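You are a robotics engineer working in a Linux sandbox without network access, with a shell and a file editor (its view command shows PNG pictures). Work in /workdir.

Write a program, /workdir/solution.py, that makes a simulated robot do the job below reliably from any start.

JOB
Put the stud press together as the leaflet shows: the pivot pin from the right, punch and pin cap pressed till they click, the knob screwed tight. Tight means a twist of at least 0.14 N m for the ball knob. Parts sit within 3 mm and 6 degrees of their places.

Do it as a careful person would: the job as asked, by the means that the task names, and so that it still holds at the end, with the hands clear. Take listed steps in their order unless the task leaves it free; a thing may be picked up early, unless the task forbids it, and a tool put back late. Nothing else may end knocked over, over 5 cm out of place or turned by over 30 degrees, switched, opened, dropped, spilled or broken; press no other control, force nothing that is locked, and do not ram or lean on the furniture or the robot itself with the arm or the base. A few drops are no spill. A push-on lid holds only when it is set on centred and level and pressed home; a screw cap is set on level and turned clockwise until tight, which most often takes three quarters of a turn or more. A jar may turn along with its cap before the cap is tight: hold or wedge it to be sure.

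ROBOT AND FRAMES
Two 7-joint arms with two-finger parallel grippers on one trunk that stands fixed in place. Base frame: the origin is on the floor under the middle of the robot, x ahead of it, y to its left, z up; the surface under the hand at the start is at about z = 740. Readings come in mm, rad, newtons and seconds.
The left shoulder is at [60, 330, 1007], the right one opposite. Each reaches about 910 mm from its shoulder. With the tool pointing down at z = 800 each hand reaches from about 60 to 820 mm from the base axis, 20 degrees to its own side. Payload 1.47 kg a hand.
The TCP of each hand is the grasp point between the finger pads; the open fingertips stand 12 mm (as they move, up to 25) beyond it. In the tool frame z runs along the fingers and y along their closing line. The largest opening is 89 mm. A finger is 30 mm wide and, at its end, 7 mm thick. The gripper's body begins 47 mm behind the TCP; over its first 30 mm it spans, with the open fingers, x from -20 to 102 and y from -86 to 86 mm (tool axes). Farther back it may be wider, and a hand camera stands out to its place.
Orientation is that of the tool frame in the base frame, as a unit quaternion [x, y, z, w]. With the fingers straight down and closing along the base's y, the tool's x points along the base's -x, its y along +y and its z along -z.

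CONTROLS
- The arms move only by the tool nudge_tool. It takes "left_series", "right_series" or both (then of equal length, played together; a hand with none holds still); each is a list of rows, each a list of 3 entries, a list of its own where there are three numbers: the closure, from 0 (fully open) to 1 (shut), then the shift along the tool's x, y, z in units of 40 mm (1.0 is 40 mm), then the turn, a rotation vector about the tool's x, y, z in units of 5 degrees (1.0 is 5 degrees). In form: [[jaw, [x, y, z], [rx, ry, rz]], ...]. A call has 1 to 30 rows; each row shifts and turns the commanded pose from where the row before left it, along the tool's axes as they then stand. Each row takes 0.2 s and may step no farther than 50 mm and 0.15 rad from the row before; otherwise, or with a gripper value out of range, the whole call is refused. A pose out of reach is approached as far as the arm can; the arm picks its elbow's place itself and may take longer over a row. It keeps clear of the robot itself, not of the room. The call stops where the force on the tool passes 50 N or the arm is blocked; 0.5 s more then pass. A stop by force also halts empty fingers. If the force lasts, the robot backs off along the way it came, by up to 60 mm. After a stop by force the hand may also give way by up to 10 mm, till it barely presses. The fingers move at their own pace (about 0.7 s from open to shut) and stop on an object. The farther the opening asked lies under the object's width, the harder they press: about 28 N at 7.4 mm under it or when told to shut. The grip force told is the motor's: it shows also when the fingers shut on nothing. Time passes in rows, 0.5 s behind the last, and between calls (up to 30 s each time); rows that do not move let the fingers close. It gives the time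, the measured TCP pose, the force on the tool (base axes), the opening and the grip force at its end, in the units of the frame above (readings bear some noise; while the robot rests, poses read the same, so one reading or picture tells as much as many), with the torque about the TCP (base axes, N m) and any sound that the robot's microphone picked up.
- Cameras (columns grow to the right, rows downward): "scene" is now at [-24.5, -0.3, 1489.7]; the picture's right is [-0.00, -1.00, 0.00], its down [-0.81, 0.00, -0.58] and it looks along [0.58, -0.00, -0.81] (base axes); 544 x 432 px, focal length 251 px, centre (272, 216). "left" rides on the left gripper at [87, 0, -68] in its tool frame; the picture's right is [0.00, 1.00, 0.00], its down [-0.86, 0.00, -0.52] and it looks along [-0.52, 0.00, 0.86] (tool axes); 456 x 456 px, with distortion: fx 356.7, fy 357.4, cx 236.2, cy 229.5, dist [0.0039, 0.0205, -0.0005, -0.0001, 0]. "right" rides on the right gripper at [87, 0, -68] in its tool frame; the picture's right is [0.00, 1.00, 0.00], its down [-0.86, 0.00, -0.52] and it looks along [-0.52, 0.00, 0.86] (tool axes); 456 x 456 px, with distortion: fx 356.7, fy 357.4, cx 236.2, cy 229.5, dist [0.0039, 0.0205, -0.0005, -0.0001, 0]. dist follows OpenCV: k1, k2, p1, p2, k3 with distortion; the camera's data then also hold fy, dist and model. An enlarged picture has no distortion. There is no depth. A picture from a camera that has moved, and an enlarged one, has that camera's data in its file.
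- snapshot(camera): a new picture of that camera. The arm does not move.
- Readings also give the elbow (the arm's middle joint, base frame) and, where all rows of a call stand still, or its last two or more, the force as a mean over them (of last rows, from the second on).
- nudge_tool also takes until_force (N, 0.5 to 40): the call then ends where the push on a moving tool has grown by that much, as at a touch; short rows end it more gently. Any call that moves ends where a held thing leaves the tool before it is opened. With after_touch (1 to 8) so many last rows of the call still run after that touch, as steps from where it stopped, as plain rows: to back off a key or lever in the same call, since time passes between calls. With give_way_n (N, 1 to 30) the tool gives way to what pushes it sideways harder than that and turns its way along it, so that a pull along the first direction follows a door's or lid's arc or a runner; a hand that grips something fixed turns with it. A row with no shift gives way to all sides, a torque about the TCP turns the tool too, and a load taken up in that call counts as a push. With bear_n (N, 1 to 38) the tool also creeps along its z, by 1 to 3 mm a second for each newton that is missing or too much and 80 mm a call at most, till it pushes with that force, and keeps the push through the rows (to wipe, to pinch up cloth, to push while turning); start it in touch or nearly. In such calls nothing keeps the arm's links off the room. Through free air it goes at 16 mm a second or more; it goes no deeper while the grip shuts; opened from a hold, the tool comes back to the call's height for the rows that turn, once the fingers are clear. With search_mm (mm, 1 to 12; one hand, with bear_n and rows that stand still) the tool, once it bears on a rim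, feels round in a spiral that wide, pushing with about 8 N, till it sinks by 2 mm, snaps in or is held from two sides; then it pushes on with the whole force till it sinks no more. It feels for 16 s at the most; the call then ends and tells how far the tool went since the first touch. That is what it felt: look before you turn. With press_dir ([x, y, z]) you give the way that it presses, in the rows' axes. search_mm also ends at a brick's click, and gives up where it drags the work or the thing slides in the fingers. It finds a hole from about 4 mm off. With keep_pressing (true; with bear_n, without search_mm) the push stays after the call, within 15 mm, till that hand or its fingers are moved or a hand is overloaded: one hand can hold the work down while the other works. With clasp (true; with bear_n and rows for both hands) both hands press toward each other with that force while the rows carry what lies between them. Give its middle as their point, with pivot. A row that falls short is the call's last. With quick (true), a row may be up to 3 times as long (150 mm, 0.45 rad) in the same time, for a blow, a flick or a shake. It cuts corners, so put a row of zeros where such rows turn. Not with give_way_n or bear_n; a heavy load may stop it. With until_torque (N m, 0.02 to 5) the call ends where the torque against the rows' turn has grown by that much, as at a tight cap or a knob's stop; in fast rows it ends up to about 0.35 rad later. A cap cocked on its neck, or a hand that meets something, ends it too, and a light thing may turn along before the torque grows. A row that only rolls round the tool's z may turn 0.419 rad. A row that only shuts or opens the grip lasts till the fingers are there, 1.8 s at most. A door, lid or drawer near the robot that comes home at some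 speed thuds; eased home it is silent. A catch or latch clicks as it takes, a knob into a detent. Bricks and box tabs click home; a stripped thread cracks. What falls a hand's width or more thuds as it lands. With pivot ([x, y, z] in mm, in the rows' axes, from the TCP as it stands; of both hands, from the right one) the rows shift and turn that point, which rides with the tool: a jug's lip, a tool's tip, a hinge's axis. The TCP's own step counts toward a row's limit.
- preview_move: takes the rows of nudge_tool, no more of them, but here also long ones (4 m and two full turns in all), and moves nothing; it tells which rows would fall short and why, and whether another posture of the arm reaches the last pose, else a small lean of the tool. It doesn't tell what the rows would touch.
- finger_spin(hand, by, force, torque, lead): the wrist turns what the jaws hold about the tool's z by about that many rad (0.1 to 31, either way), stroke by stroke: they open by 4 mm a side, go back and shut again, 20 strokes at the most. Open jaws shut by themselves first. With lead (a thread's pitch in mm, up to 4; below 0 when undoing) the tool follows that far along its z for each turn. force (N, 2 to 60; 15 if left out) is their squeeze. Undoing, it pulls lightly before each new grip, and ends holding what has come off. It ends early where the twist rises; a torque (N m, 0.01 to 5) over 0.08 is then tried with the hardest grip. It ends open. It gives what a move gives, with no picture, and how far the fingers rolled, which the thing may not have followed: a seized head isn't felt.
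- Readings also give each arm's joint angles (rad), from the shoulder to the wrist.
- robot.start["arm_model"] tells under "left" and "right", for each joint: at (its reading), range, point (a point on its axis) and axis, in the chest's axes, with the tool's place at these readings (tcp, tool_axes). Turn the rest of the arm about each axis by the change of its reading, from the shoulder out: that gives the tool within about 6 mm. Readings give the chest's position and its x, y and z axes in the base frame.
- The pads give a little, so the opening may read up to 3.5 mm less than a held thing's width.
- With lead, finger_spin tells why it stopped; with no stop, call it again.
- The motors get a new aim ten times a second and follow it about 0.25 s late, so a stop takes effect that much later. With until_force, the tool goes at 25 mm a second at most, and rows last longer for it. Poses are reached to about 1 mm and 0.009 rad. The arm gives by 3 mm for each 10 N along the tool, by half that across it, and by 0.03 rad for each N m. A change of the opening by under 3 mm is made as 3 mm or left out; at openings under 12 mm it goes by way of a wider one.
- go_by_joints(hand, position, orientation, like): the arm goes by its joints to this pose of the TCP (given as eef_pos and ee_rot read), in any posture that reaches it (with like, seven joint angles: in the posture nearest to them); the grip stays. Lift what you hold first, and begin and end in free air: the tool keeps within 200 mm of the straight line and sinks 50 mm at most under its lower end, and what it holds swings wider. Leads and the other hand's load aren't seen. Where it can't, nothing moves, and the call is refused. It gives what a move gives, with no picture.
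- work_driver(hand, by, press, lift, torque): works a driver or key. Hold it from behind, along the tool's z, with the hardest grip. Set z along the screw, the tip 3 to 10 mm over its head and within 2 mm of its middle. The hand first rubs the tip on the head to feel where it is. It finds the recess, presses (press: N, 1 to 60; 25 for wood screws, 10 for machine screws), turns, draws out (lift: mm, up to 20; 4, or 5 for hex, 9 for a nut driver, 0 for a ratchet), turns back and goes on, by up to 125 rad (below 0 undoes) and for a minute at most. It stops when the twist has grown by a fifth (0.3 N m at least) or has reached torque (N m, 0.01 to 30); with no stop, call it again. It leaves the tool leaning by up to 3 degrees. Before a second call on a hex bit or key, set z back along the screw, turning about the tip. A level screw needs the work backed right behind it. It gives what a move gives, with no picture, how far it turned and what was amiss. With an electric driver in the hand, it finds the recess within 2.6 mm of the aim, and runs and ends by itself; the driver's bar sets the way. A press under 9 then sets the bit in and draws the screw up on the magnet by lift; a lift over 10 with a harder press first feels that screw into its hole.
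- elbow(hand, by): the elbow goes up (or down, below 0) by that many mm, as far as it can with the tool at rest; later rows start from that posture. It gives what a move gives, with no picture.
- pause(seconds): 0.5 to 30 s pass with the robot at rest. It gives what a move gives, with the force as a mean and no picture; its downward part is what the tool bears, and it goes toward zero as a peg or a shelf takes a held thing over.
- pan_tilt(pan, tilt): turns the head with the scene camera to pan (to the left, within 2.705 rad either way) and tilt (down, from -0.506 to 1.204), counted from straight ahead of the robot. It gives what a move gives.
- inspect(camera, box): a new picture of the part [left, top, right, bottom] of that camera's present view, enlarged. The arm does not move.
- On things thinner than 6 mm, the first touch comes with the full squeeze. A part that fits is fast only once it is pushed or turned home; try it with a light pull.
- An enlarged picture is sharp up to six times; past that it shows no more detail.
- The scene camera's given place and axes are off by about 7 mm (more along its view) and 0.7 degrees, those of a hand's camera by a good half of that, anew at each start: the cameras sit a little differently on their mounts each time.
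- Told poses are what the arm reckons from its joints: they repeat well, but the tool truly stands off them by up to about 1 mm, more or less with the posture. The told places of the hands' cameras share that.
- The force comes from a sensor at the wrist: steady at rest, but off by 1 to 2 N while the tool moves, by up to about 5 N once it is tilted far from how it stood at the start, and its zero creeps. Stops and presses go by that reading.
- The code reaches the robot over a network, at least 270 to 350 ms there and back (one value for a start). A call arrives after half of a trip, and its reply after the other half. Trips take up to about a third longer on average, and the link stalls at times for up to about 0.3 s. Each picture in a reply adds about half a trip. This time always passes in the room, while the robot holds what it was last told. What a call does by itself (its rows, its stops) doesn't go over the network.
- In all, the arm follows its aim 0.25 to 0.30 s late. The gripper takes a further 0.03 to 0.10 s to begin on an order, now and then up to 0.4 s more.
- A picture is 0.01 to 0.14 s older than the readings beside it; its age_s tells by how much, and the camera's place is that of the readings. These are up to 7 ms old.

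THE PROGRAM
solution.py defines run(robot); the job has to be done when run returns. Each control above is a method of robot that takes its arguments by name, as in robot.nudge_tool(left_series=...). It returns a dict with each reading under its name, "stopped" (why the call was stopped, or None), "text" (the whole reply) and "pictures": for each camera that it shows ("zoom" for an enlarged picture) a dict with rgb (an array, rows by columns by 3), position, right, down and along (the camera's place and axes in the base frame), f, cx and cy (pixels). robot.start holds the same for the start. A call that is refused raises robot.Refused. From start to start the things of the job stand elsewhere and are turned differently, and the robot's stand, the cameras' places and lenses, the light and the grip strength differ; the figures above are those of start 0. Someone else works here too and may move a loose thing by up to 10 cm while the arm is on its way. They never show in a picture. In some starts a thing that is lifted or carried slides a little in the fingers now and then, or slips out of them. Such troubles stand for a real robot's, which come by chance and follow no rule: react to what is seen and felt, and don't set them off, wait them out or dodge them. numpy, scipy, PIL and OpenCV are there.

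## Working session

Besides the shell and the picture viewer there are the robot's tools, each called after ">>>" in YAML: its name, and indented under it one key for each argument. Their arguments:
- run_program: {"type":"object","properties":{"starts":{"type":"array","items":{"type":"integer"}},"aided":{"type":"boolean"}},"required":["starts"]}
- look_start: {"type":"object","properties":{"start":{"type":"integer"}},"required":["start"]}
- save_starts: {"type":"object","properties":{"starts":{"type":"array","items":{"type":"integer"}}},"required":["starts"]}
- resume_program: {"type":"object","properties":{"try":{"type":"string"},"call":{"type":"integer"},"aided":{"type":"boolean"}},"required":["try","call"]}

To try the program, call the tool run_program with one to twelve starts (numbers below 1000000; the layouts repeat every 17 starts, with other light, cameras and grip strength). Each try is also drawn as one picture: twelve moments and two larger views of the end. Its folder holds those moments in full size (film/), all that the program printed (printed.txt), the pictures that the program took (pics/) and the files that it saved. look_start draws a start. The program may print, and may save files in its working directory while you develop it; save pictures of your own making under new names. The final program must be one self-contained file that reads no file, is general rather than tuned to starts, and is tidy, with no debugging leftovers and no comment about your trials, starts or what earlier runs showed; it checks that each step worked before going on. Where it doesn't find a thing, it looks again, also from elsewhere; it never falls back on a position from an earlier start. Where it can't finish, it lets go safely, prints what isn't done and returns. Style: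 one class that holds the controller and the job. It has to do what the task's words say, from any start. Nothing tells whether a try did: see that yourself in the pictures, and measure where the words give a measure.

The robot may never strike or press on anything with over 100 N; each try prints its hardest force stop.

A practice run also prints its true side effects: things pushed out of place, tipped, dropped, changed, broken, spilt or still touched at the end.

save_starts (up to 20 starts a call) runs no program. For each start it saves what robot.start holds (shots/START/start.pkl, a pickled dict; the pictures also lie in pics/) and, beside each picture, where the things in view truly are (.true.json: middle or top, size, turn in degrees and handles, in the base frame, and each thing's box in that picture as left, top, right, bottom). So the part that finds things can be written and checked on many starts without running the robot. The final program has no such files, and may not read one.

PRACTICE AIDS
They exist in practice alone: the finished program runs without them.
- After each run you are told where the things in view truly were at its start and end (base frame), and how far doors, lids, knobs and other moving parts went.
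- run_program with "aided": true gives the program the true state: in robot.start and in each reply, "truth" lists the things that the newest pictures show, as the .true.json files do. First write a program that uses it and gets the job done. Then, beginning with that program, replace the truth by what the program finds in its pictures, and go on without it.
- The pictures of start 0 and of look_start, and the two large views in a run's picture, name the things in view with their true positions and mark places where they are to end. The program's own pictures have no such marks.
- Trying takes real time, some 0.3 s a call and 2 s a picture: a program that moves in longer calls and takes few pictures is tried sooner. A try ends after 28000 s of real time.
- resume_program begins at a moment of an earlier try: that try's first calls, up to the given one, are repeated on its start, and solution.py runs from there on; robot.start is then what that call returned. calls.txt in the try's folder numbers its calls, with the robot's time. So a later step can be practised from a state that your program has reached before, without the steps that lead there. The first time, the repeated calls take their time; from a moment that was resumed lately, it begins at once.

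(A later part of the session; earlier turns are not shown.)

```bash
cd /workdir && cat src/c_eye.py
```

```text
    # ------------------------------------------------------------ seeing

    def eye(self, view):
        """The pose of the camera that took a picture."""
        return inv(self.station[view.camera]) @ view.told @ self.mount[view.camera]

    def look(self, camera, point=None, radius=None, tiles=1):
        """An undistorted picture, enlarged round a point if one is given, put together from tiles."""
        plain = self.plain[camera]
        middle = half = plain.size / 2
        if point is not None:
            eye = self.eye(plain) if camera == 'scene' else self.tool(camera) @ CAMERA @ self.mount[camera]
            ahead = carry(inv(eye), np.array(point, float))
            half = np.clip(plain.f * radius / max(ahead[2], 1) * half / half.min(), half / 6, half)
            middle = np.clip(project(plain, ahead), half, plain.size - half)
        whole, side = None, 2 * half / (0.95 * tiles + 0.05)
        for corner in itertools.product(range(tiles), repeat=2):
            corner = middle - half + 0.95 * side * corner
            corners = np.round([corner, corner + side]).astype(int).ravel().tolist()
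            tile = self.call('inspect', camera=camera, box=corners)['pictures']['zoom']
            if whole is None:
                size = (np.array(tile['rgb'].shape[:2]) * (0.95 * tiles + 0.05)).astype(int) - 8 * (tiles - 1)
                whole = dict(tile, rgb=np.full((*size, 3), np.nan, np.float32))
            scale = whole['f'] / tile['f']
            shift = [whole[key] - 0.5 - scale * (tile[key] - 0.5) for key in ('cx', 'cy')]
            laid = cv2.warpAffine(np.float32(tile['rgb']) + 1, np.c_[np.eye(2) * scale, shift], size[::-1],
                                  flags=cv2.INTER_NEAREST if tiles == 1 else cv2.INTER_LINEAR, borderValue=(np.nan,) * 3)
            ratio = whole['rgb'] / laid
            gain = np.nanmedian(ratio, (0, 1)) if np.isfinite(ratio).any() else 1
            whole['rgb'] = np.where(np.isnan(whole['rgb']), laid * gain, whole['rgb'])
        whole['rgb'] = np.nan_to_num(whole['rgb'], nan=np.nanmedian(whole['rgb']))
        return picture(camera, whole, sum((moved(self.body(hand), self.station[hand]) for hand in self.hands), []))

    def screens(self, view, name):
        """All that may hide a thing in a picture."""
        arms = [thing for thing in view.arms if distance(view.told[None, :3, 3], [thing])[0] > 12]
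        arms = moved(arms, inv(self.station[view.camera]))
        if name in SHAPES:
            return arms + self.fixtures([name]) + solids(self.leaflet[:1])
        return arms + [solid for part, at in self.parts.items() for solid in solids(SHAPES[part], at)]

    def template(self, name, direction, count):
        """About count points, with tangents, of a thing's outline as seen from a direction."""
        key = name, *direction, count
        if key not in self.templates:
            points, tangents = outline(LOOKS[name][0], MIDDLES[name] + unit(direction) * 700, 1.5)
            if name == 'ram' and direction[0] > 1:  # the polished shaft shows a streak along its axis
                streak = np.array([(9, 0, z) for z in range(4, 84, 3)])
                points, tangents = np.vstack([points, streak]), np.vstack([tangents, 0 * streak + UP])
            flat = points - np.outer(points @ unit(direction), unit(direction))
            apart = np.sort(np.unique(np.round(flat / 2.5), axis=0, return_index=True)[1])
            chosen = apart[np.linspace(0, len(apart) - 1, count).astype(int)]
            self.templates[key] = points[chosen].astype(np.float32), tangents[chosen].astype(np.float32)
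        return self.templates[key]

    def depth_map(self, view, name):
        """How far each pixel may look for a thing: up to other things, and not at all on their edges."""
        if name not in view.maps:
            rays = np.mgrid[2:view.size[1]:4, 2:view.size[0]:4][::-1].transpose(1, 2, 0)
            rays = np.dstack([(rays - view.centre) / view.f, np.ones(rays.shape[:2])])
            eye = self.eye(view)
            things = moved(self.screens(view, name), inv(eye))
            depth = 2000 * (1 - cover(2000 * rays.reshape(-1, 3), np.zeros(3), things).reshape(rays.shape[:2]))
            depth[[0, -1]] = depth[:, [0, -1]] = -100
            depth = cv2.resize(depth.astype(np.float32) + 4, view.size, interpolation=cv2.INTER_NEAREST)
            if name in SHAPES:
                known = sum((moved(SHAPES[part], at) for part, at in self.parts.items() if part != name),
                            moved(LOOKS['frame'][0], self.frame) + BOARD + RING)
                points = carry(inv(eye), outline(known, eye[:3, 3], 1.5)[0])
                points = points[sample(view, depth, project(view, points)) > points[:, 2] - 4]
                for pixel, away in zip(project(view, points), points[:, 2]):
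                    cv2.circle(depth, np.round(pixel).astype(int), int(1.5 + 1.5 * view.f / max(away, 60)), -100, -1)
            view.maps[name] = depth
        return view.maps[name]

    def match(self, name, poses, view, blur, count=60):
        """A picture's evidence for a thing at each pose: below 0 where it should show there and doesn't."""
        _, colour, marks, _ = LOOKS[name]
        depth, poses = self.depth_map(view, name), (inv(self.eye(view)) @ poses).astype(np.float32)
        marks = carry(poses, np.array(marks, np.float32))
        middles, pixels = marks.mean(1), project(view, marks)
        seen = sample(view, depth, pixels) > marks[..., 2]
        score = -0.15 * seen.mean(1)
        white = self.white.get(view.camera, np.full(3, np.median(view.rgb)))
        hue = ((sample(view, tint_map(view, colour, white), pixels) * seen).sum(1) + 0.01) / (seen.sum(1) + 0.02)
        shown = np.flatnonzero(inside(view, project(view, middles), -60) & (middles[:, 2] > 30) & (hue > 0.1))
        poses, middles, hue = poses[shown], middles[shown], np.minimum(0.2 + 1.3 * hue[shown, None], 1)
        toward = -unit(np.einsum('nij,ni->nj', poses[:, :3, :3], middles))
        if name in ROUND:
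            poses = poses @ pose(turn=np.degrees(np.arctan2(toward[:, 1:2], toward[:, :1])) * UP).astype(np.float32)
            toward = np.c_[norm(toward[:, :2], axis=1), 0 * shown, toward[:, 2]]
        groups = np.round(toward * 6).astype(int)
        codes = (groups + 6) @ [1, 13, 169]
        for code in np.unique(codes):
            chosen = np.flatnonzero(codes == code)
            points, tangents = self.template(name, groups[chosen[0]], count)
            points, tangents = carry(poses[chosen], points), tangents @ poses[chosen, :3, :3].transpose(0, 2, 1)
            x, y = (tangents[..., i] * points[..., 2] - points[..., i] * tangents[..., 2] for i in (0, 1))
            pixels = project(view, points)
            edges = sample(view, edge_map(view, blur * view.f / np.median(middles[chosen, 2])), pixels)
            agreed = (edges[..., 0] * (x * x - y * y) + edges[..., 1] * 2 * x * y) / (x * x + y * y + 1e-3)
            seen = sample(view, depth, pixels) > points[..., 2]
            score[shown[chosen]] = ((agreed * hue[chosen] - 0.15) * seen).mean(1)
        return score

    def narrow(self, name, poses, views, stages, axes=np.eye(3), doubt=None):
        """Jitters and selects poses in stages of (blur, kept, shift, turn); the best one and its evidence."""
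        for blur, kept, shift, turn in stages:
            poses = np.repeat(poses, max(1, 1500 // len(poses)), axis=0)
            jitter = self.rng.normal(size=(2, len(poses), 3)) * self.rng.uniform(0, 1.3, (len(poses), 1))
            middles = carry(poses, MIDDLES[name][None])[:, 0]
            poses = pose(middles + (jitter[0] * shift) @ axes.T, (jitter[1] * turn) @ axes.T) @ pose(-middles) @ poses
            scores = np.array([self.match(name, poses, view, blur) for view in views]).T
            best = np.argsort((doubt(poses) if doubt else 0) - scores.sum(1))[:kept]
            poses, scores = poses[best], scores[best]
        return poses[0], scores[0]

    def fit(self, name, views, model, leeway, start=0.0, reaches=(5, 3, 2, 2)):
        """Parameters, expected within leeway of 0, that lay the shapes' edges on those of the pictures.

        model(parameters, k) is the shapes' pose in the frame of camera k.  Also tells the share of
        the visible edges that was found in each picture.
        """
        shapes, leeway = LOOKS[name][0], np.array(leeway, float)
        found = 0 * leeway + start
        screens = [moved(self.screens(view, name), inv(self.eye(view))) for view in views]
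        for reach in reaches:
            slopes, offsets, weights, owners = [], [], [], []
            for k, view in enumerate(views):
                at = model(found, k)
                step = 5 * norm(carry(at, shapes[0][1][:3, 3])) / view.f
                points, tangents = outline(shapes, inv(at)[:3, 3], step)
                ahead = carry(at, points)
                seen = inside(view, project(view, ahead), 4) & (ahead[:, 2] > 30) & (cover(ahead, np.zeros(3), screens[k], 1.5) == 0)
                if not seen.any():
                    continue
                points, pixels = points[seen], project(view, ahead[seen])
                normals = unit(project(view, carry(at, points + 0.1 * tangents[seen])) - pixels)[:, ::-1] * [1, -1]
                offset, clear = nearest_edges(view, pixels, normals, reach)
                slope = np.array([((project(view, carry(model(found + 0.01 * nudge, k), points)) - pixels)
                                   * normals).sum(1) / 0.01 for nudge in np.eye(len(found))]).T
                for values, new in zip((slopes, offsets, weights, owners),
                                       (slope, offset + slope @ found, clear, np.full(len(clear), k))):
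                    values.append(new)
            if not slopes:
                return found, np.zeros(len(views))
            slopes, offsets, weights, owners = map(np.concatenate, (slopes, offsets, weights, owners))
            for scale in (reach / 2, reach / 3, reach / 3):
                weighted = slopes.T * weights / (1 + ((offsets - slopes @ found) / scale) ** 2) * 0.3
                found = np.linalg.solve(weighted @ slopes + np.diag(leeway ** -2), weighted @ offsets)
        good = (abs(offsets - slopes @ found) < 1.2) & (weights > 0.15)
        return found, np.bincount(owners, good, len(views)) / np.maximum(np.bincount(owners, None, len(views)), 20)

    def ground(self, points):
        """The height of what lies under some points."""
        height = np.full(len(points), TABLE)
        for _, at, half in solids(BOARD + CASTING[:2]):
            over = (abs(points[:, :2] - at[:2, 3]) < half[:2]).all(1)
            height[over] = np.maximum(height[over], at[2, 3] + half[2])
        return height

    def resting(self, name, spots, yaws, heights=None):
        """The poses in which a thing may rest with its middle over some spots."""
        shapes, _, marks, tilts = LOOKS[name]
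        out = []
        for tilt in tilts:
            for yaw in yaws[:1] if name in ROUND and tilt % 180 == 0 else yaws:
                at = pose(turn=(0, 0, yaw)) @ pose(turn=(tilt, 0, 0)) @ pose(-np.mean(marks, 0))
                points = skin(solids(shapes, at), 6)
                foot = points[points[:, 2] < points[:, 2].min() + 1].mean(0)
                floor = self.ground(spots + foot[:2]) - points[:, 2].min() if heights is None else heights
                out.append(np.float32(pose(np.c_[spots, floor + 0 * spots[:, 0]]) @ at))
        return np.concatenate(out)

    def search(self, name, views, poses, blur=4.0, rivals=12):
        """The best of many poses, bettered, and each picture's evidence for it."""
        scores = np.concatenate([sum(self.match(name, some, view, blur, 36) for view in views)
                                 for some in np.array_split(poses, len(poses) // 100000 + 1)])
        poses, found = poses[np.argsort(-scores)[:20000]], []
        length = np.ptp(skin(solids(LOOKS[name][0]), 30), axis=0).max()
        spin = 50 * blur / length
        stages = [(blur * size, kept, np.array([1, 1, 0.4]) * blur * size, np.array([1.2, 1.2, 2]) * spin * size)
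                  for size, kept in ((0.75, 60), (0.5, 25), (0.35, 10), (0.25, 1))]
        while len(poses) and len(found) < rivals:
            middles = carry(poses, MIDDLES[name][None])[:, 0]
            axes = poses[:, :3, 2:3] if name in ROUND else poses[:, :3, :3]
            alike = (norm(middles - middles[0], axis=1) < 15 + length / 4) & ((axes * axes[0]).sum(1).min(1) > 0.8)
            found.append(self.narrow(name, poses[alike][:60], views, stages))
            poses = poses[~alike]
        return max(found, key=lambda pair: pair[1].sum())

    def refine(self, name, at, views, shift, turn, axes=np.eye(3), rough=None):
        """A pose bettered by the pictures' edges, within so many mm and degrees along the given axes."""
        eyes, middle = [inv(self.eye(view)) for view in views], carry(at, MIDDLES[name])
        start = np.eye(4) if rough is None else pose(-middle) @ rough @ inv(at) @ pose(middle)
        start = np.r_[start[:3, 3] @ axes, Rotation.from_matrix(start[:3, :3]).as_rotvec(degrees=True) @ axes]

        def changed(by):
            return pose(middle + axes @ by[:3], axes @ by[3:6]) @ pose(-middle) @ at

        def model(by, k):  # each view has a depth of its own, so that a part's apparent size doesn't place it
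            return pose(unit(carry(eyes[k], middle)) * by[6 + k]) @ eyes[k] @ changed(by)

        depths = np.full(len(views), 5.0 if name in ROUND else 0.01)
        found, shares = self.fit(name, views, model, np.r_[shift, turn, depths], np.r_[start, 0 * depths])
        return changed(found), shares

    def anchored(self, view):
        """The view, with its camera's place put right by the edges of the press in it."""
        at, shares = self.refine('frame', self.frame, [view], [0.7] * 3, [0.12] * 3)
        if shares[0] > 0.5:
            station = self.station[view.camera]
            view.told = station @ self.frame @ inv(at) @ inv(station) @ view.told
        return view

    def follow_frame(self):
        """Notes how far the press has been pushed, and with it all that belongs on it."""
        rough, shift, turn = self.frame, np.array([3, 3, 0.001]), np.array([0.001, 0.001, 1.5])
        for wide in False, True:
            if wide:
                spots = np.mgrid[-150:150:6, -150:150:6].reshape(2, -1).T
                poses = self.resting('frame', spots, np.arange(-40, 41, 4), heights=MIDDLES['frame'][2])
                rough = self.search('frame', [self.look('scene', (10, 0, 100), 330)], poses, 5, 3)[0]
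                rough = pose((*rough[:2, 3], 0), UP * np.degrees(np.arctan2(rough[1, 0], rough[0, 0])))
            view = self.look('scene', carry(rough, np.array([10, 0, 100])), 170)
            rough, _ = self.narrow('frame', rough[None], [view], [(3, 20, shift, turn), (1, 1, shift / 3, turn / 3)])
            at, shares = max((self.refine('frame', pose((x, 0, 0)) @ rough, [view], shift, turn)
                              for x in (0, -4, 4, -8, 8)), key=lambda fit: fit[1][0])
            self.note('frame', [view], self.frame, rough, at, _, shares)
            if shares[0] > 0.75:
                change, self.frame = at @ inv(self.frame), at
                self.goals = {name: change @ goal for name, goal in self.goals.items()}
                self.parts.update({name: change @ self.parts[name] for name in self.done})
                return

    def measure(self, name, cameras, shift=(3, 3, 3), turn=(3, 3, 3), focus=None):
        """Betters a part's pose from close pictures and tells their evidence for it.

        The part may be off by about shift and turn: along the tool's axes if a hand holds it.
        """
        at, holder = self.place(name), self.holder(name)
        point, radius = focus or (MIDDLES[name], {'lever': 105, 'ram': 70}.get(name, 42))
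        views = [self.look(camera, carry(at, np.array(point)), radius) for camera in cameras]
        if distance(carry(at, np.array([point])), solids(FRAME, self.frame))[0] < 60:
            views = [self.anchored(view) for view in views]
        axes = self.tool(holder)[:3, :3] if holder else np.eye(3)
        stages = [(blur, kept, np.multiply(shift, size), np.multiply(turn, size))
                  for blur, kept, size in ((2.5, 100, 1), (1.2, 60, 0.6), (0.8, 30, 0.4), (0.6, 10, 0.25), (0.6, 1, 0.1))]

        def doubt(poses):
            off = (carry(poses, MIDDLES[name][None])[:, 0] - carry(at, MIDDLES[name])) @ axes / shift
            tipped = np.degrees(np.cross(at[:3, 2], poses[:, :3, 2])) @ axes / turn
            return 0.02 * (off ** 2 + tipped ** 2).sum(1)

        rough, evidence = self.narrow(name, at[None], views, stages, axes, doubt)
        if holder:  # it may also have slid or swung far between the pads
            x, z, swing = np.mgrid[-15:16:2.5, -15:16:2.5, -60:61:3].reshape(3, -1, 1)
            pads = self.tool(holder) @ pose((0, 0, 18))
            slid = pads @ pose(x * (1, 0, 0) + z * UP, swing * (0, 1, 0)) @ inv(pads) @ at
            slid = slid[np.argsort(-sum(self.match(name, slid, view, 2.5) for view in views))[:300]]
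            rival, support = self.narrow(name, slid, views, [
                (blur, kept, np.array([1, 0.4, 1]) * blur, np.array([0.3, 1, 0.3]) * blur)
                for blur, kept in ((2, 100), (1.2, 30), (0.8, 10), (0.6, 1))], axes)
            if support.sum() > max(evidence.sum() + 0.12, 0.25):
                at, rough, evidence = realigned(at, rival) if name in ROUND else rival, rival, support
        rough = realigned(at, rough) if name in ROUND else rough
        fine, shares = self.refine(name, at, views, shift, turn, axes, rough)
        self.note(name, views, at, rough, fine, evidence, shares)
        if evidence.max() > 0.1:
            self.put(name, realigned(at, fine) if name in ROUND else fine)
        return evidence

    def watch(self, hand, points, across=None, keep_off=(), name=None):
        """Takes a hand to where its camera sees some points, if possible square to another line of sight."""
        points, things = np.array(points, float), self.room(hand) + list(keep_off)
        screens = self.room(hand, [name])
        tools, costs = [], []
        for azimuth, height, away in itertools.product(np.radians(range(0, 360, 30)), (0.15, 0.6, 1.5, 6), (190, 260)):
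            toward = -unit([np.cos(azimuth), np.sin(azimuth), height])
            eye = pointing(points.mean(0) - toward * away, toward, UP)
            cost = 8 * (cover(points, eye[:3, 3], screens) > 0).mean() + away / 150
            cost += 0 if across is None else 4 * (toward @ unit(across)) ** 2
            tools += [eye @ pose(turn=(0, 0, roll)) @ inv(CAMERA) for roll in range(0, 360, 90)]
            costs += [cost] * 4
        costs += np.maximum(35 - self.hand_gap(np.array(tools), self.width(hand), things, 15), 0) * 0.3
        plan = self.best(hand, np.array(tools)[:, None], things, [self.width(hand)], costs, 60)
        if plan.path is None:
            raise RuntimeError(f'the {hand} camera finds no place to look from')
        self.travel(hand, plan.path[0], plan.posture)

    def calibrate(self, view, doubt):
        """Measures the press in one more picture and adjusts that camera's mount and station to all of them."""
        camera = view.camera
        at, _ = self.narrow('press', np.eye(4)[None], [view], [
            (doubt * size, kept, doubt * size, doubt * size / 8) for size, kept in ((1, 60), (0.5, 20), (0.25, 5), (0.1, 1))])
        before = self.station[camera]
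        self.station[camera] = before @ at
        at, shares = self.refine('press', np.eye(4), [view], [5] * 3, [2] * 3)
        ahead, self.station[camera] = inv(self.eye(view)) @ at, before
        if shares[0] < 0.5:
            return False
        view.maps.clear()
        self.sightings[camera].append((view, ahead))
        views, aheads = zip(*self.sightings[camera])
        level = pose(before[:3, 3], UP * np.degrees(np.arctan2(before[1, 0], before[0, 0])))
        leeway = np.array([100] * 3 + [0.1, 0.1, 10] + [4, 4, 6] + [0.5] * 3 + [0.3] * 3 * len(views))
        corners = np.array([[0, -60, 30], [0, 60, 30], [-40, 0, 180], [80, 0, 200], [60, 0, 0]], float)

        def model(by, k):
            return (inv(pose(by[12:].reshape(-1, 3)[k]) @ views[k].told @ pose(by[6:9], by[9:12]))
                    @ level @ pose(by[:3], by[3:6]))

        def misfit(by):
            return np.concatenate([by / leeway] + [(carry(model(by, k), corners) - carry(seen, corners)).ravel() / 2
                                                   for k, seen in enumerate(aheads)])

        by = least_squares(misfit, 0 * leeway).x
        for _ in range(2):
            self.station[camera], self.mount[camera] = level @ pose(by[:3], by[3:6]), pose(by[6:9], by[9:12])
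            by, shares = self.fit('press', views, model, leeway, start=by, reaches=(4, 2))
        self.station[camera], self.mount[camera] = level @ pose(by[:3], by[3:6]), pose(by[6:9], by[9:12])
        wood = np.mgrid[-125:135:8, -235:235:8, 1:2].reshape(3, -1).T
        pixels = project(view, carry(inv(self.eye(view)), wood))
        shown = inside(view, pixels) & (cover(wood, self.eye(view)[:3, 3], self.screens(view, 'knob')) == 0)
        if shown.sum() > 300:
            self.white.setdefault(camera, np.median(sample(view, view.rgb, pixels[shown]), 0) / WOOD)
        return True

    def find_press(self):
        """Finds the press with the head's camera, turning the head if need be, and then the leaflet."""
        spots = np.mgrid[250:800:12, -400:400:12].reshape(2, -1).T
        poses = self.resting('press', spots, np.arange(-32, 33, 4), heights=119)
        for turn in (None, (0.0, 0.95), (0.4, 0.85), (-0.4, 0.85)):
            if turn:
                self.call('pan_tilt', pan=turn[0], tilt=turn[1])
            self.station['scene'] = self.station['left']
            wide = self.plain['scene'] = self.look('scene')
            at, evidence = self.search('press', [wide], poses, 10, 3)
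            self.station['scene'] = self.station['scene'] @ at
            if evidence[0] > 0.15 and self.calibrate(self.look('scene', (0, 0, 0), 330), 5):
                break
        else:
            raise RuntimeError("the press can't be found")
        self.station = dict.fromkeys(self.station, self.station['scene'])
        spots = np.mgrid[200:520:14, -400:480:14].reshape(2, -1).T
        at, evidence = self.search('leaflet', [wide], self.resting('leaflet', spots, np.arange(-40, 41, 4)), 10, 3)
        stand = pose((*at[:2, 3], TABLE), UP * np.degrees(np.arctan2(at[1, 0], at[0, 0])))
        self.leaflet = moved(LEAFLET, stand) if evidence[0] > 0.2 else [box((200, 500), (-200, 500), (TABLE, 270))]

    def outlooks(self, hand):
        """Tool poses from which a hand's camera sees its side of the board; the first two see all of it."""
        side = SIDE[hand]
        return [pointing((-30, side * 150, 340), (-0.25, 0, -1), (-1, 0, 0)),
                pointing((10, side * 150, 340), (0.25, 0, -1), (1, 0, 0)),
                pointing((-10, side * 70, 290), (0, -side * 0.2, -1), (0, side, 0)),
                pointing((0, side * 150, 225), (0.1, -side, -0.15), UP)]

    def set_up(self):
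        """Finds the press, measures it with each camera and takes the first survey pictures."""
        for hand in self.hands:
            self.open_to(hand, 89)
            self.park(hand)
        self.find_press()
        self.parts = dict(SOCKETS)
        self.views = [self.look('scene', (30, 0, 0), 330, 2)]
        for hand in self.hands:
            for k, outlook in enumerate(self.outlooks(hand)):
                self.travel(hand, outlook)
                view = self.look(hand, tiles=2) if k < 2 else self.look(hand, (10, 0, 130), 130)
                self.calibrate(view, 4 if self.sightings[hand] else 12)
                self.views += [view] * (k < 2)
            if len(self.sightings[hand]) < 3:
                raise RuntimeError(f"the {hand} camera can't make out the press")
            self.park(hand)
        self.ready = True

    def take_survey(self, shift=0):
        """Fresh pictures of the whole board from the head and from each free hand."""
        free = [hand for hand in self.hands if hand not in self.held]
        for hand in free:
            self.park(hand)
        self.views.append(self.look('scene', (30 + shift, 0, 0), 330, 2))
        for hand in free:
            for outlook in self.outlooks(hand)[:2]:
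                self.travel(hand, pose((shift, 0, abs(shift) / 2)) @ outlook)
                self.views.append(self.look(hand, tiles=2))
            self.park(hand)

    def locate(self, name):
        """Finds a loose part in the survey's pictures; while it is in doubt, looks closer or from elsewhere."""
        spots = np.mgrid[-270:330:6, -300:330:6].reshape(2, -1).T
        spots = spots[distance(np.c_[spots, self.ground(spots) + 12], self.fixtures() + solids(NEIGHBOURS)) > 6]
        homes = np.float32([SOCKETS.get(name, self.goals[name]), self.goals[name]])
        poses = np.r_[self.resting(name, spots, np.arange(0, 360, 10)), homes]
        free = [hand for hand in self.hands if hand not in self.held]
        shifts, examined = [-120, 120] + [0] * (not self.views), []
        while True:
            at, evidence = self.search(name, self.views, poses) if self.views else (np.eye(4), np.zeros(1))
            self.note(name, self.views, at, at, at, evidence, evidence)
            middle = carry(at, MIDDLES[name])
            for view in self.views:
                view.maps.clear()
            if evidence.sum() > 0.7 and (evidence > 0.1).sum() > 1 and np.sort(evidence)[-3:].sum() > 0.45:
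                break
            again = sum(norm(middle - spot) < 25 for spot in examined)
            if evidence.sum() > 0.2 and again < 2 and len(examined) < 6 and free:
                hand = free[0] if middle[1] > 0 else free[-1]
                points = carry(at, np.array(LOOKS[name][2], float))
                self.watch(hand, points + UP * 3, middle - self.eye(self.views[-1])[:3, 3])
                self.views.append(self.look(hand, middle, 110))
                self.park(hand)
                examined.append(middle)
            elif shifts:
                self.take_survey(shifts.pop())
            else:
                raise RuntimeError(f"the {name} can't be found")
        if name != 'spring':
            at = self.refine(name, at, self.views, [2] * 3, [3] * 3)[0]
        self.parts[name] = self.settled(name, at)

    def settled(self, name, at):
        """The resting pose that lies close to a measured one, if there is one."""
        middle, (x, y, _) = carry(at, MIDDLES[name]), at[:3, 2]
        yaw = np.arctan2(x, -y) if name in ROUND else np.arctan2(at[1, 0], at[0, 0])
        for rest in self.resting(name, middle[None, :2], [np.degrees(yaw)]):
            if (angle(rest[:3, 2], at[:3, 2]) < {'knob': 25, 'lever': 3}.get(name, 12 if abs(rest[2, 2]) > 0.99 else 5)
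                    and norm(carry(rest, MIDDLES[name]) - middle) < 4.5 and abs(rest[2, 0] - at[2, 0]) < 0.03 + (name in ROUND)):
                return rest
        return at

    def survey(self):
        """Locates all parts whose place isn't known."""
        for name in ('lever', 'knob', 'cap', 'die', 'punch', 'ram', 'spring', 'pin'):
            if name not in self.parts and not self.holder(name):
                self.locate(name)
        self.views = []
```

```bash
cd /workdir && cat src/d_job.py
```

```text
    # ------------------------------------------------------------ taking parts

    def best(self, hand, paths, things, widths, extra=0.0, tries=24):
        """Of some paths the one with the most room and the best posture, as a plan."""
        if not len(paths):
            return Plan(np.inf, None, None)
        paths = np.array(paths)
        gaps = np.min([self.hand_gap(paths.reshape(-1, 4, 4), width, things) for width in widths], axis=0)
        gaps = gaps.reshape(len(paths), -1)
        costs = np.maximum(10 - gaps, 0).mean(1) * 0.25 + np.where(gaps.min(1) > 0.4, extra, np.inf)
        order = [i for i in np.argsort(costs)[:tries] if np.isfinite(costs[i])]
        plans = [Plan(costs[i] + cost, paths[i], posture)
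                 for i, (cost, posture) in zip(order, self.postures(hand, paths[order], things) if order else [])]
        return min([Plan(np.inf, None, None)] + plans, key=lambda plan: plan.cost)

    def spins(self, name):
        return [pose(turn=(0, 0, turn)) for turn in range(0, 360, 15 if name in ROUND else 360)]

    def sag(self, name, tool, grip):
        """A cost for the weight of the heavy ram swinging it about the line between the pads."""
        return (name == 'ram') * abs(np.cross(carry(grip, MIDDLES[name]) - (0, 0, 15), tool[2, :3])[1]) / 15

    def plan_pick(self, hand, name, grip, width, at=None, things=None, alone=False):
        at = self.place(name) if at is None else at
        paths = [[at @ spin @ inv(grip) @ pose((0, 0, -back)) for back in (55, 25, 0)] for spin in self.spins(name)]
        return self.best(hand, paths, things or self.room(hand, [name], alone and not self.held),
                         (width + SPARE, width), [self.sag(name, path[-1], grip) for path in paths])

    def plan_fit(self, hand, name, grip, width, alone=False):
        """A way to the part's place on which the hand's camera can see it."""
        paths, blind, backs = [], [], (HOVER[name], min(HOVER[name], 0))
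        for spin in self.spins(name)[::12 if name == 'knob' else 1]:  # jaws across the lever can centre it
            hover, home = (self.goals[name] @ pose((0, 0, -back)) @ spin @ inv(grip) for back in backs)
            paths.append([hover @ pose((0, 0, -45)), hover, home])
            blind.append(cover(self.goals[name][None, :3, 3] - 5 * self.goals[name][:3, 2], (home @ CAMERA)[:3, 3], solids(FRAME, self.frame))[0])
        things = self.room(hand, [name] + ['ram'] * (name == 'punch'), alone)
        return self.best(hand, paths, things, (width + 8, width), 2.0 * np.sign(blind))

    def lose(self, name, trouble):
        self.parts.pop(name, None)
        raise RuntimeError(trouble)

    def pick(self, hand, name, grip, width):
        """Takes a part from where it lies, or from the other hand."""
        giver, plan = self.holder(name), self.plan_pick(hand, name, grip, width)
        if plan.path is None:
            raise RuntimeError(f'the {hand} hand finds no room at the {name}')
        self.open_to(hand, width + SPARE)
        self.travel(hand, plan.path[0], plan.posture)
        before = self.place(name)
        if giver:
            self.measure(name, self.hands, (3, 1, 3), (2, 5, 2))
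        elif name not in self.done and self.measure(name, [hand], (3, 3, 0.6), (0.5, 0.5, 4)).max() < 0.1:
            self.lose(name, f'the {name} is no longer where it was')
        target = self.place(name) @ inv(before) @ plan.path[-1]
        self.slide(hand, target @ pose((0, 0, -35)))
        if not self.slide(hand, target, until_force=7):
            self.lose(name, f'the {hand} hand met something on its way to the {name}')
        self.open_to(hand, 0)
        if not -4 < self.width(hand) - width < 3:
            self.lose(name, f'the {hand} hand missed the {name}')
        if giver:
            self.let_go(giver)
        self.held[hand] = name, grip
        self.parts.pop(name)

    def let_go(self, hand, back=50):
        name, grip = self.held.pop(hand)
        self.parts[name] = self.tool(hand) @ grip
        self.open_to(hand, self.width(hand) + SPARE)
        self.slide(hand, self.tool(hand) @ pose((0, 0, -back)), 12)

    def pass_over(self, giver, grips):
        """Holds a part out and takes it with the other hand in one of these grips; tells if there was a way."""
        taker, (name, grip) = self.other(giver), self.held[giver]
        offers = [[pose((-30, 0, height), (-SIDE[giver] * pitch, 0, 0)) @ pose(turn=(0, 180, 0)) @ pose(turn=(0, 0, roll))]
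                  for pitch, height in [(90, 290), (50, 290), (10, 290)] + [(135, 370)] * (name == 'ram')
                  for roll in range(0, 360, 45)]
        found = self.postures(giver, offers, self.room(giver, alone=True))
        droop = [3 * (name == 'ram') * ((offer @ grip)[:2, 2] ** 2).sum() + self.sag(name, offer, grip) for offer, in offers]
        choices = []
        for i in np.argsort([cost + sag for (cost, _), sag in zip(found, droop)]):
            cost, posture = found[i]
            if np.isfinite(cost) and sum(np.isfinite(choice[0]) for choice in choices) < 6:
                things = self.room(taker, alone=True) + self.body(giver, posture, ARM_MARGIN)
                choices += [(cost + droop[i] + 0.3 * k
                             + self.plan_pick(taker, name, *new, offers[i][0] @ grip, things).cost, i, k)
                            for k, new in enumerate(grips)]
        cost, i, k = min(choices + [(np.inf, 0, 0)])
        if np.isfinite(cost):
            self.park(taker)
            self.travel(giver, offers[i][0], found[i][1])
            self.pick(taker, name, *grips[k])
        return np.isfinite(cost)

    def lay_down(self, hand):
        """Sets what a hand holds down on a free spot of the board, or into its socket."""
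        (name, grip), things = self.held[hand], self.room(hand)
        rests = self.resting(name, np.mgrid[-100:120:25, -150:220:25].reshape(2, -1).T, np.arange(0, 360, 30))
        points = carry(rests, skin(solids(SHAPES[name]), 12))
        room = distance(points + UP * 14, solids(BOARD[:1]) + [t for t in self.fixtures() if t[2][1] < 200], 40).min(1)
        stable = (abs(rests[:, 2, 2]) > 0.99) | (rests[:, 2, 2] < 0)
        rests = rests[(room > 20) & stable & (abs(points[..., :2]).max(1) < (132, 240)).all(1)]
        tools = np.array([rest @ spin @ inv(grip) for rest in rests for spin in self.spins(name)]).reshape(-1, 4, 4)
        tools = list(self.rng.permutation(tools[tools[:, 2, 2] < -0.6])[:300])
        tools += [SOCKETS[name] @ spin @ inv(grip) for spin in self.spins(name) if name in SOCKETS]
        costs = np.array([norm(tool[:2, 3] + (60, 0)) / 100 + 3 * norm((tool @ grip)[:2, 2]) for tool in tools])
        paths = [[pose(UP * 55) @ tool, pose(UP * 5) @ tool] for tool in tools]
        plan = self.best(hand, paths, things, [self.width(hand) + SPARE], costs)
        if plan.path is None:
            raise RuntimeError(f'no room to lay the {name} down')
        self.travel(hand, plan.path[0], plan.posture)
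        self.push_in(hand, pose(UP * -5) @ plan.path[1], -UP, 3, 6)
        self.slide(hand, pose(UP * -90) @ self.tool(hand), 1.5, until_force=3)
        self.let_go(hand)

    def fitting_grips(self, name, hands):
        """The grips from which these hands can fit a part, as (cost, hand, grip)."""
        ways = [(self.plan_fit(hand, name, *grip, True).cost + 0.8 * k, hand, grip)
                for hand in hands for k, grip in enumerate(HEAD_GRIPS[name])]
        return [way for way in ways if np.isfinite(way[0])]

    def easiest(self, name, ways):
        """Of some (cost, hand, grip) the hand and grip that take a part best; None if there's no room for any."""
        costs = [np.inf if hand in self.held else cost + self.plan_pick(hand, name, *grip, alone=True).cost
                 for cost, hand, grip in ways]
        return ways[np.argmin(costs)][1:] if np.isfinite(min(costs + [np.inf])) else None

    def fetch(self, name, hands):
        """Gets a part into one of these hands so that it can be fitted; tells the hand."""
        fitting, stems = self.fitting_grips(name, hands), STEM_GRIPS.get(name, [])
        if not fitting:
            raise RuntimeError(f'no room to fit the {name}')
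        finals = {hand: [grip for _, fitter, grip in fitting if fitter == hand] for hand in self.hands}
        for turn in range(8):
            hand = self.holder(name)
            if not hand:
                fits = {hand: min([cost for cost, fitter, _ in fitting if fitter == hand] + [8]) for hand in self.hands}
                way = self.easiest(name, fitting) or not self.held and (
                    self.easiest(name, [(fits[self.other(hand)], hand, grip) for hand in self.hands for grip in stems])
                    or self.easiest(name, [(fits[hand], hand, grip) for hand in self.hands for grip in HEAD_GRIPS[name]]))
                if not way:
                    self.lose(name, f'no hand can take the {name}')
                hand, grip = way
                if not self.held:
                    self.park(self.other(hand))
                self.pick(hand, name, *grip)
                self.slide(hand, pose(UP * 55) @ self.tool(hand))
            grip = self.held[hand][1]
            if (any(angle(grip[:3, 2], final[:3, 2]) < 12 and norm(grip[:3, 3] - final[:3, 3]) < 12 for final, _ in finals[hand])
                    and np.isfinite(self.plan_fit(hand, name, grip, self.width(hand), True).cost)):
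                return hand
            if name == 'knob' or not (self.pass_over(hand, finals[self.other(hand)])
                                      or turn % 4 < 3 and self.pass_over(hand, stems + HEAD_GRIPS[name])):
                self.lay_down(hand)
        raise RuntimeError(f"the {name} can't be gripped the right way")

    # ------------------------------------------------------------ fitting parts

    def tool_for(self, name, back):
        """The tool's pose that holds a part so many mm before its place."""
        hand, goal = self.holder(name), self.goals[name] @ pose((0, 0, -back))
        return (realigned(self.place(name), goal) if name in ROUND else goal) @ inv(self.held[hand][1])

    def sits(self, name, short=0):
        """Whether a part is in its place, or in line and no more than so many mm short of it."""
        off = inv(self.goals[name]) @ self.place(name)
        off[2, 3] -= np.clip(off[2, 3], -short, 0)
        if name == 'knob':  # it goes along with the lever's side play
            off[1, 3] /= 3
        return norm(off[:3, 3]) < (3.5 if name == 'spring' else 2.7) and angle(off[:3, 2], UP) < 6

    def present(self, name, backs=(20, 0), focus=None):
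        """Holds a part in line before its place, as the cameras see it from each distance back."""
        hand = self.holder(name)
        helper = self.other(hand)
        if helper not in self.held:
            self.park(helper)
        plan = self.plan_fit(hand, name, self.held[hand][1], self.width(hand))
        if plan.path is None:
            raise RuntimeError(f'no room to fit the {name}')
        self.travel(hand, plan.path[0], plan.posture)
        self.slide(hand, plan.path[1] @ pose((0, 0, -backs[0])))
        if helper not in self.held:
            swept = [solid for tool in plan.path for solid in solids(sum(gripper(self.width(hand) + SPARE), []), tool)]
            points = carry(np.array([self.place(name), self.goals[name]]), np.array(WATCHED[name], float)).reshape(-1, 3)
            self.watch(helper, points, points[0] - (self.tool(hand) @ CAMERA)[:3, 3], swept, name)
        if name == 'knob':
            self.measure('lever', self.plain, (0.5, 1.5, 0.7), (0.5, 0.5, 1), ((130, 0, -10), 62))
            self.goals[name] = pose(carry(self.parts['lever'], np.array([LEVER_ARM, 0, -10])), DOWN)
        for back, size in zip(backs, (1, 0.4)):
            if size < 1:
                self.slide(hand, self.tool_for(name, HOVER[name]) @ pose((0, 0, -back)), 8)
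            self.measure(name, self.plain, np.multiply((3, 1, 3), size), np.multiply((1.5, 4, 1.5), size), focus)
            if angle(self.place(name)[:3, 2], self.goals[name][:3, 2]) > 13:
                raise RuntimeError(f'the {name} has turned in the fingers')
        self.slide(hand, self.tool_for(name, HOVER[name]) @ pose((0, 0, -backs[-1])), 8)

    def feel_depth(self, name):
        """Sets a part's tip on the face beside its hole, which tells how far off the hand's camera sees it."""
        hand, goal = self.holder(name), self.goals[name]
        start, beside = self.tool_for(name, HOVER[name]), pose(UP * -10)
        self.slide(hand, beside @ start)
        if not self.slide(hand, beside @ self.tool_for(name, HOVER[name] - 14), 1, until_force=2.5):
            tip = carry(self.place(name), UP * SHAPES[name][0][2][-1, 0])
            sight = tip - (self.tool(hand) @ CAMERA)[:3, 3]
            short = (goal[:3, 3] - tip) @ goal[:3, 2]
            print('feel', round(short, 2))
            self.put(name, pose(sight * np.clip(short, -5, 5) / (sight @ goal[:3, 2])) @ self.place(name))
        self.slide(hand, beside @ start)
        self.slide(hand, self.tool_for(name, HOVER[name]))

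    def push_in(self, hand, home, axis, force, slack, pitch=0.45, mate=None):
        """Takes the tool along an axis to a pose; where it meets a rim, it tries again a little to each side.

        A mate is (hand, near, far, farther): that hand holds what the rims from near to far before home belong to,
        and does the searching there; from far to farther the two hands take turns.
        """
        across = np.linalg.svd([axis])[2][1:]
        rim, middle, aside, tries = np.inf, np.zeros(3), np.zeros(3), 0
        while tries < 25:
            self.slide(hand, pose(aside + axis * 2.5) @ home, 1.5, until_force=force)
            short = (home[:3, 3] - self.tool(hand)[:3, 3]) @ axis
            if short < slack:
                return True
            if short < rim - 1.5:
                rim, middle, tries, rest = short, aside, 0, mate and self.tool(mate[0])
            tries += 1
            shift = pitch * np.sqrt(tries) * np.array([np.cos(2.4 * tries), np.sin(2.4 * tries)]) @ across
            shared = bool(mate) and mate[1] < rim < mate[3 - tries % 2]
            aside = middle + shift * (not shared)
            self.slide(hand, pose(aside - axis * (rim + 2)) @ home)
            if mate and mate[1] < rim < mate[3]:
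                self.slide(mate[0], pose(shift * shared) @ rest)
        return False

    def seat(self, name, force=4, slack=1.5, **options):
        """Pushes a part that is in line into its place."""
        if not self.push_in(self.holder(name), self.tool_for(name, 0), self.goals[name][:3, 2], force, slack, **options):
            raise RuntimeError(f"the {name} doesn't go in")

    def check(self, name, short=0):
        """Makes sure that the cameras see a part in its place; if they don't, one looks from close by."""
        for again in False, True:
            self.parts[name] = self.goals[name]
            if again:
                self.clear()
                self.follow_frame()
                hand = 'left' if name == 'cap' or 'right' in self.held else 'right'
                self.watch(hand, carry(self.goals[name], np.array(WATCHED[name], float)), name=name)
            seen = self.measure(name, self.plain, (1.5,) * 3, (2,) * 3).max() > 0.1
            if seen and self.sits(name, short):
                if name in ('spring', 'ram'):
                    self.parts[name] = self.goals[name]
                return
        if name in self.done:
            self.done.remove(name)
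        if not seen:
            del self.parts[name]
        raise RuntimeError(f"the {name} isn't in its place")

    def resists(self, hand, way):
        """Whether what a hand holds stands a light pull."""
        start = self.tool(hand)
        free = self.slide(hand, pose(way * 6) @ start, 1, until_force=3)
        self.slide(hand, start, 2)
        return not free

    def together(self, *rows):
        """Moves both hands at once through rows of {hand: shift}."""
        self.aim.clear()
        self.call('nudge_tool', **{
            hand + '_series': [[self.jaw[hand], (row[hand] @ self.tool(hand)[:3, :3] / 40).tolist(), [0, 0, 0]] for row in rows]
            for hand in self.hands})

    def touch(self, hand, name):
        """Sets the shut fingertips on a part's head."""
        plan = self.plan_pick(hand, name, grasp(0, 0, fingertip(0) - SHAPES[name][0][2][0, 0]), 0)
        if plan.path is None:
            raise RuntimeError(f'the {hand} hand finds no room at the {name}')
        self.open_to(hand, 0)
        self.travel(hand, plan.path[0], plan.posture)
        self.slide(hand, plan.path[-1] @ pose((0, 0, -8)))
        self.slide(hand, plan.path[-1] @ pose((0, 0, 3)), 1.5, until_force=2.5)

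    # ------------------------------------------------------------ the leaflet's steps

    def drop_in(self, name):
        """Sets the die, the spring or the ram into its place from above."""
        hand = self.fetch(name, self.hands)
        self.present(name)
        self.seat(name, slack=12 if name == 'ram' else 1.5, pitch=0.6)  # the ram's weight takes it home
        self.let_go(hand)
        self.check(name)

    def fit_punch(self, name):
        """One hand holds the punch under the lifted ram, the other sets the ram down on it, and both push."""
        if self.holder(name):  # a push in vain leaves it too deep between the pads
            self.pass_over(self.holder(name), STEM_GRIPS[name])
        hand = self.fetch(name, self.hands)
        helper = self.other(hand)
        self.present(name, (30,))
        self.pick(helper, 'ram', *HEAD_GRIPS['ram'][0])
        outside, raised, clicks = self.tool(hand), pose(UP * 19) @ self.tool(helper), self.clicks
        try:
            self.slide(helper, raised, 8)
            if not (self.slide(hand, self.tool_for(name, HOVER[name]), 6, until_force=6)
                    and self.push_in(helper, self.tool_for('ram', -HOVER[name]), -UP, 4, 3.5)):
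                raise RuntimeError("the punch doesn't enter the ram")
            # Pushed slowly the punch would slide in the pads, so the push is a brisk one with a run-up.
            self.together({hand: UP * -2, helper: UP * 7})
            self.together({hand: UP * 24, helper: UP * -30}, {hand: UP * -22, helper: UP * 18})
            if self.clicks == clicks:
                raise RuntimeError("the punch doesn't click")
            self.let_go(hand, 30)
        except RuntimeError:
            self.slide(helper, raised, 8)
            self.slide(hand, outside)
            raise
        finally:
            if helper in self.held:
                self.slide(helper, self.tool_for('ram', -1), 4, until_force=4)
                self.let_go(helper)
            self.parts['ram'] = self.goals['ram']
        self.check(name)

    def fit_lever(self, name):
        """The left hand slides the lever lengthwise into the fork and holds it while the right one sets the pin."""
        if not self.easiest('pin', self.fitting_grips('pin', ['right'])):
            if 'left' in self.held:
                self.lay_down('left')
            self.lay_down(self.fetch('pin', ['right']))
        hand, focus = self.fetch(name, ['left']), ((20, 0, 0), 60)
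        self.present(name, focus=focus)
        for shift in (-33, 0, 30), (-33, 0, 3):
            self.slide(hand, pose(shift) @ self.tool_for(name, 0), 10)
        self.measure(name, self.plain, (1.5, 0.5, 1.5), (0.5, 2.5, 0.5), focus)
        if not self.push_in(hand, pose((-2.5, 0, 3)) @ self.tool_for(name, 0), self.frame[:3, 0], 2.5, 2.5, 0.4):
            raise RuntimeError("the lever doesn't go into the fork")
        for _ in range(3):
            self.measure(name, self.plain, (0.5, 0.3, 1), (0.5, 2, 0.3), focus)
            self.slide(hand, self.tool_for(name, 0), 1)
            self.fetch('pin', ['right'])
            self.present('pin', (4, 0))
            self.feel_depth('pin')
            if (self.push_in('right', self.tool_for('pin', 0), self.frame[:3, 1], 2.5, 1.5, 0.35, (hand, 12, 26, 34))
                    and self.resists(hand, -self.frame[:3, 0])):
                break
            self.slide('right', self.tool_for('pin', HOVER['pin'] + 20), 5)
        else:
            raise RuntimeError("the pin doesn't go in")
        self.let_go('right')
        self.let_go(hand)
        self.check('pin', 5)
        self.check(name)

    def fit_cap(self, name):
        """The left hand sets the cap on the pin's tip; then the fingertips of both hands squeeze the two."""
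        placed = not self.holder(name) and self.sits(name, 4)
        if not placed:
            self.fetch(name, ['left'])
            self.present(name)
        self.touch('right', 'pin')
        if not placed:
            self.seat(name, 3, 3)
            self.let_go('left')
        self.touch('left', name)
        clicks, ways = self.clicks, {'left': -self.frame[:3, 1], 'right': self.frame[:3, 1]}
        rest = {hand: self.force(hand) for hand in ways}
        for push in range(6, 37, 5):
            self.together({hand: way * 0.45 * (push - (rest[hand] - self.force(hand)) @ way) for hand, way in ways.items()})
            if self.clicks > clicks:
                break
        self.together(*[{hand: way * -15 for hand, way in ways.items()}] * 4)
        if self.clicks == clicks:
            raise RuntimeError("the cap doesn't click")
        self.check(name)
        self.check('pin')

    def fit_knob(self, name):
        """Spins the knob down its stud, tries its twist, and leaves the lever in the middle of its play."""
        if not self.holder(name) and norm((self.place(name) - self.goals[name])[:3, 3]) < 40:
            hand, grip = self.easiest(name, self.fitting_grips(name, self.hands)) or self.lose(name, 'no room at the knob')
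            self.pick(hand, name, *grip)
        else:
            hand = self.fetch(name, self.hands)
            self.present(name)
            self.seat(name, 3, 10)
        self.park(self.other(hand))
        self.held.pop(hand)
        self.parts[name] = self.goals[name]
        self.goals[name] = pose(-self.frame[:3, 1] * carry(inv(self.frame), self.goals[name][:3, 3])[1]) @ self.goals[name]
        ball = realigned(self.tool(hand), self.goals[name] @ inv(grasp(0, 0, 14, -22)))
        for _ in range(10):
            stop = self.call('finger_spin', hand=hand, by=8, force=20, torque=TWIST, lead=1.25)['stopped']
            self.aim[hand], self.jaw[hand] = None, 1 - self.width(hand) / 89
            self.slide(hand, ball, 2)
            if stop and self.twist(hand) > TWIST - 0.03:
                break
        else:
            raise RuntimeError("the knob doesn't get tight")
        self.slide(hand, self.tool(hand) @ pose((0, 0, -50)))
        self.check(name)

    def twist(self, hand):
        """The torque that the knob stands when the fingers try to turn it on."""
        self.open_to(hand, 0)
        rest = np.array(self.stay(hand, 3)[hand + '_ft_torque'])
        for _ in range(24):
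            self.nudge(hand, [[1, [0, 0, 0], [0, 0, 0.1]]] + [[1, [0, 0, 0], [0, 0, 0]]] * 2)
            torque = (self.read[hand + '_ft_torque'] - rest)[2]
            print('twist', torque, self.width(hand))
            if torque > TWIST:
                break
        self.open_to(hand, 48)
        return torque

    # ------------------------------------------------------------ the job

    def recover(self):
        """Backs both hands away from where a step went wrong."""
        for hand in self.latest, self.other(self.latest):
            name = self.held.get(hand, [None])[0]
            if name is None:
                if self.jaw[hand] == 1:
                    self.open_to(hand, self.width(hand) + SPARE)
                self.slide(hand, self.tool(hand) @ pose((0, 0, -45)), until_force=12)
                continue
            way, off = self.goals[name][:3, 2], self.place(name)[:3, 3] - self.goals[name][:3, 3]
            if norm(off) < HOVER[name] + 10 and not self.slide(
                    hand, pose(way * -(HOVER[name] + 10 + off @ way)) @ self.tool(hand), 4, until_force=8):
                self.let_go(hand)

    def assemble(self):
        """Takes the leaflet's steps in their order, each again where it fails."""
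        steps = {'die': self.drop_in, 'spring': self.drop_in, 'ram': self.drop_in, 'punch': self.fit_punch,
                 'lever': self.fit_lever, 'cap': self.fit_cap, 'knob': self.fit_knob}
        failures, doubted = collections.Counter(), None
        while len(self.done) < len(SHAPES):
            name = next(name for name in steps if name not in self.done) if self.ready else 'press'
            try:
                if name == 'press':
                    self.set_up()
                    continue
                self.clear()
                for hand in [hand for hand in self.held if self.held[hand][0] != name]:
                    self.lay_down(hand)
                    self.park(hand)
                self.follow_frame()
                if doubted:
                    part, doubted = doubted, None
                    self.check(part, 5)
                    continue
                self.survey()
                if name in ('cap', 'knob') or self.holder(name) or not self.sits(name):
                    steps[name](name)
                self.done += [part for part in ([name, 'pin'] if name == 'lever' else [name]) if part not in self.done]
                self.checkpoint(name)
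            except (RuntimeError, self.robot.Refused) as trouble:
                print(f'At the {name}: {trouble}.')
                failures[name] += 1
                doubted = 'spring' if name == 'ram' and 'spring' in self.done else None
                self.safely(self.recover)
                if failures[name] > 5:
                    return

    def safely(self, action, *arguments):
        try:
            action(*arguments)
        except (RuntimeError, self.robot.Refused) as trouble:
            print(f'While clearing up: {trouble}.')

    def run(self):
        self.assemble()
        for hand in list(self.held):
            self.safely(self.lay_down, hand)
        self.safely(self.clear)
        missing = [name for name in SHAPES if name not in self.done]
        print(f"Not fitted: {', '.join(missing)}." if missing else 'The stud press is put together.')
```

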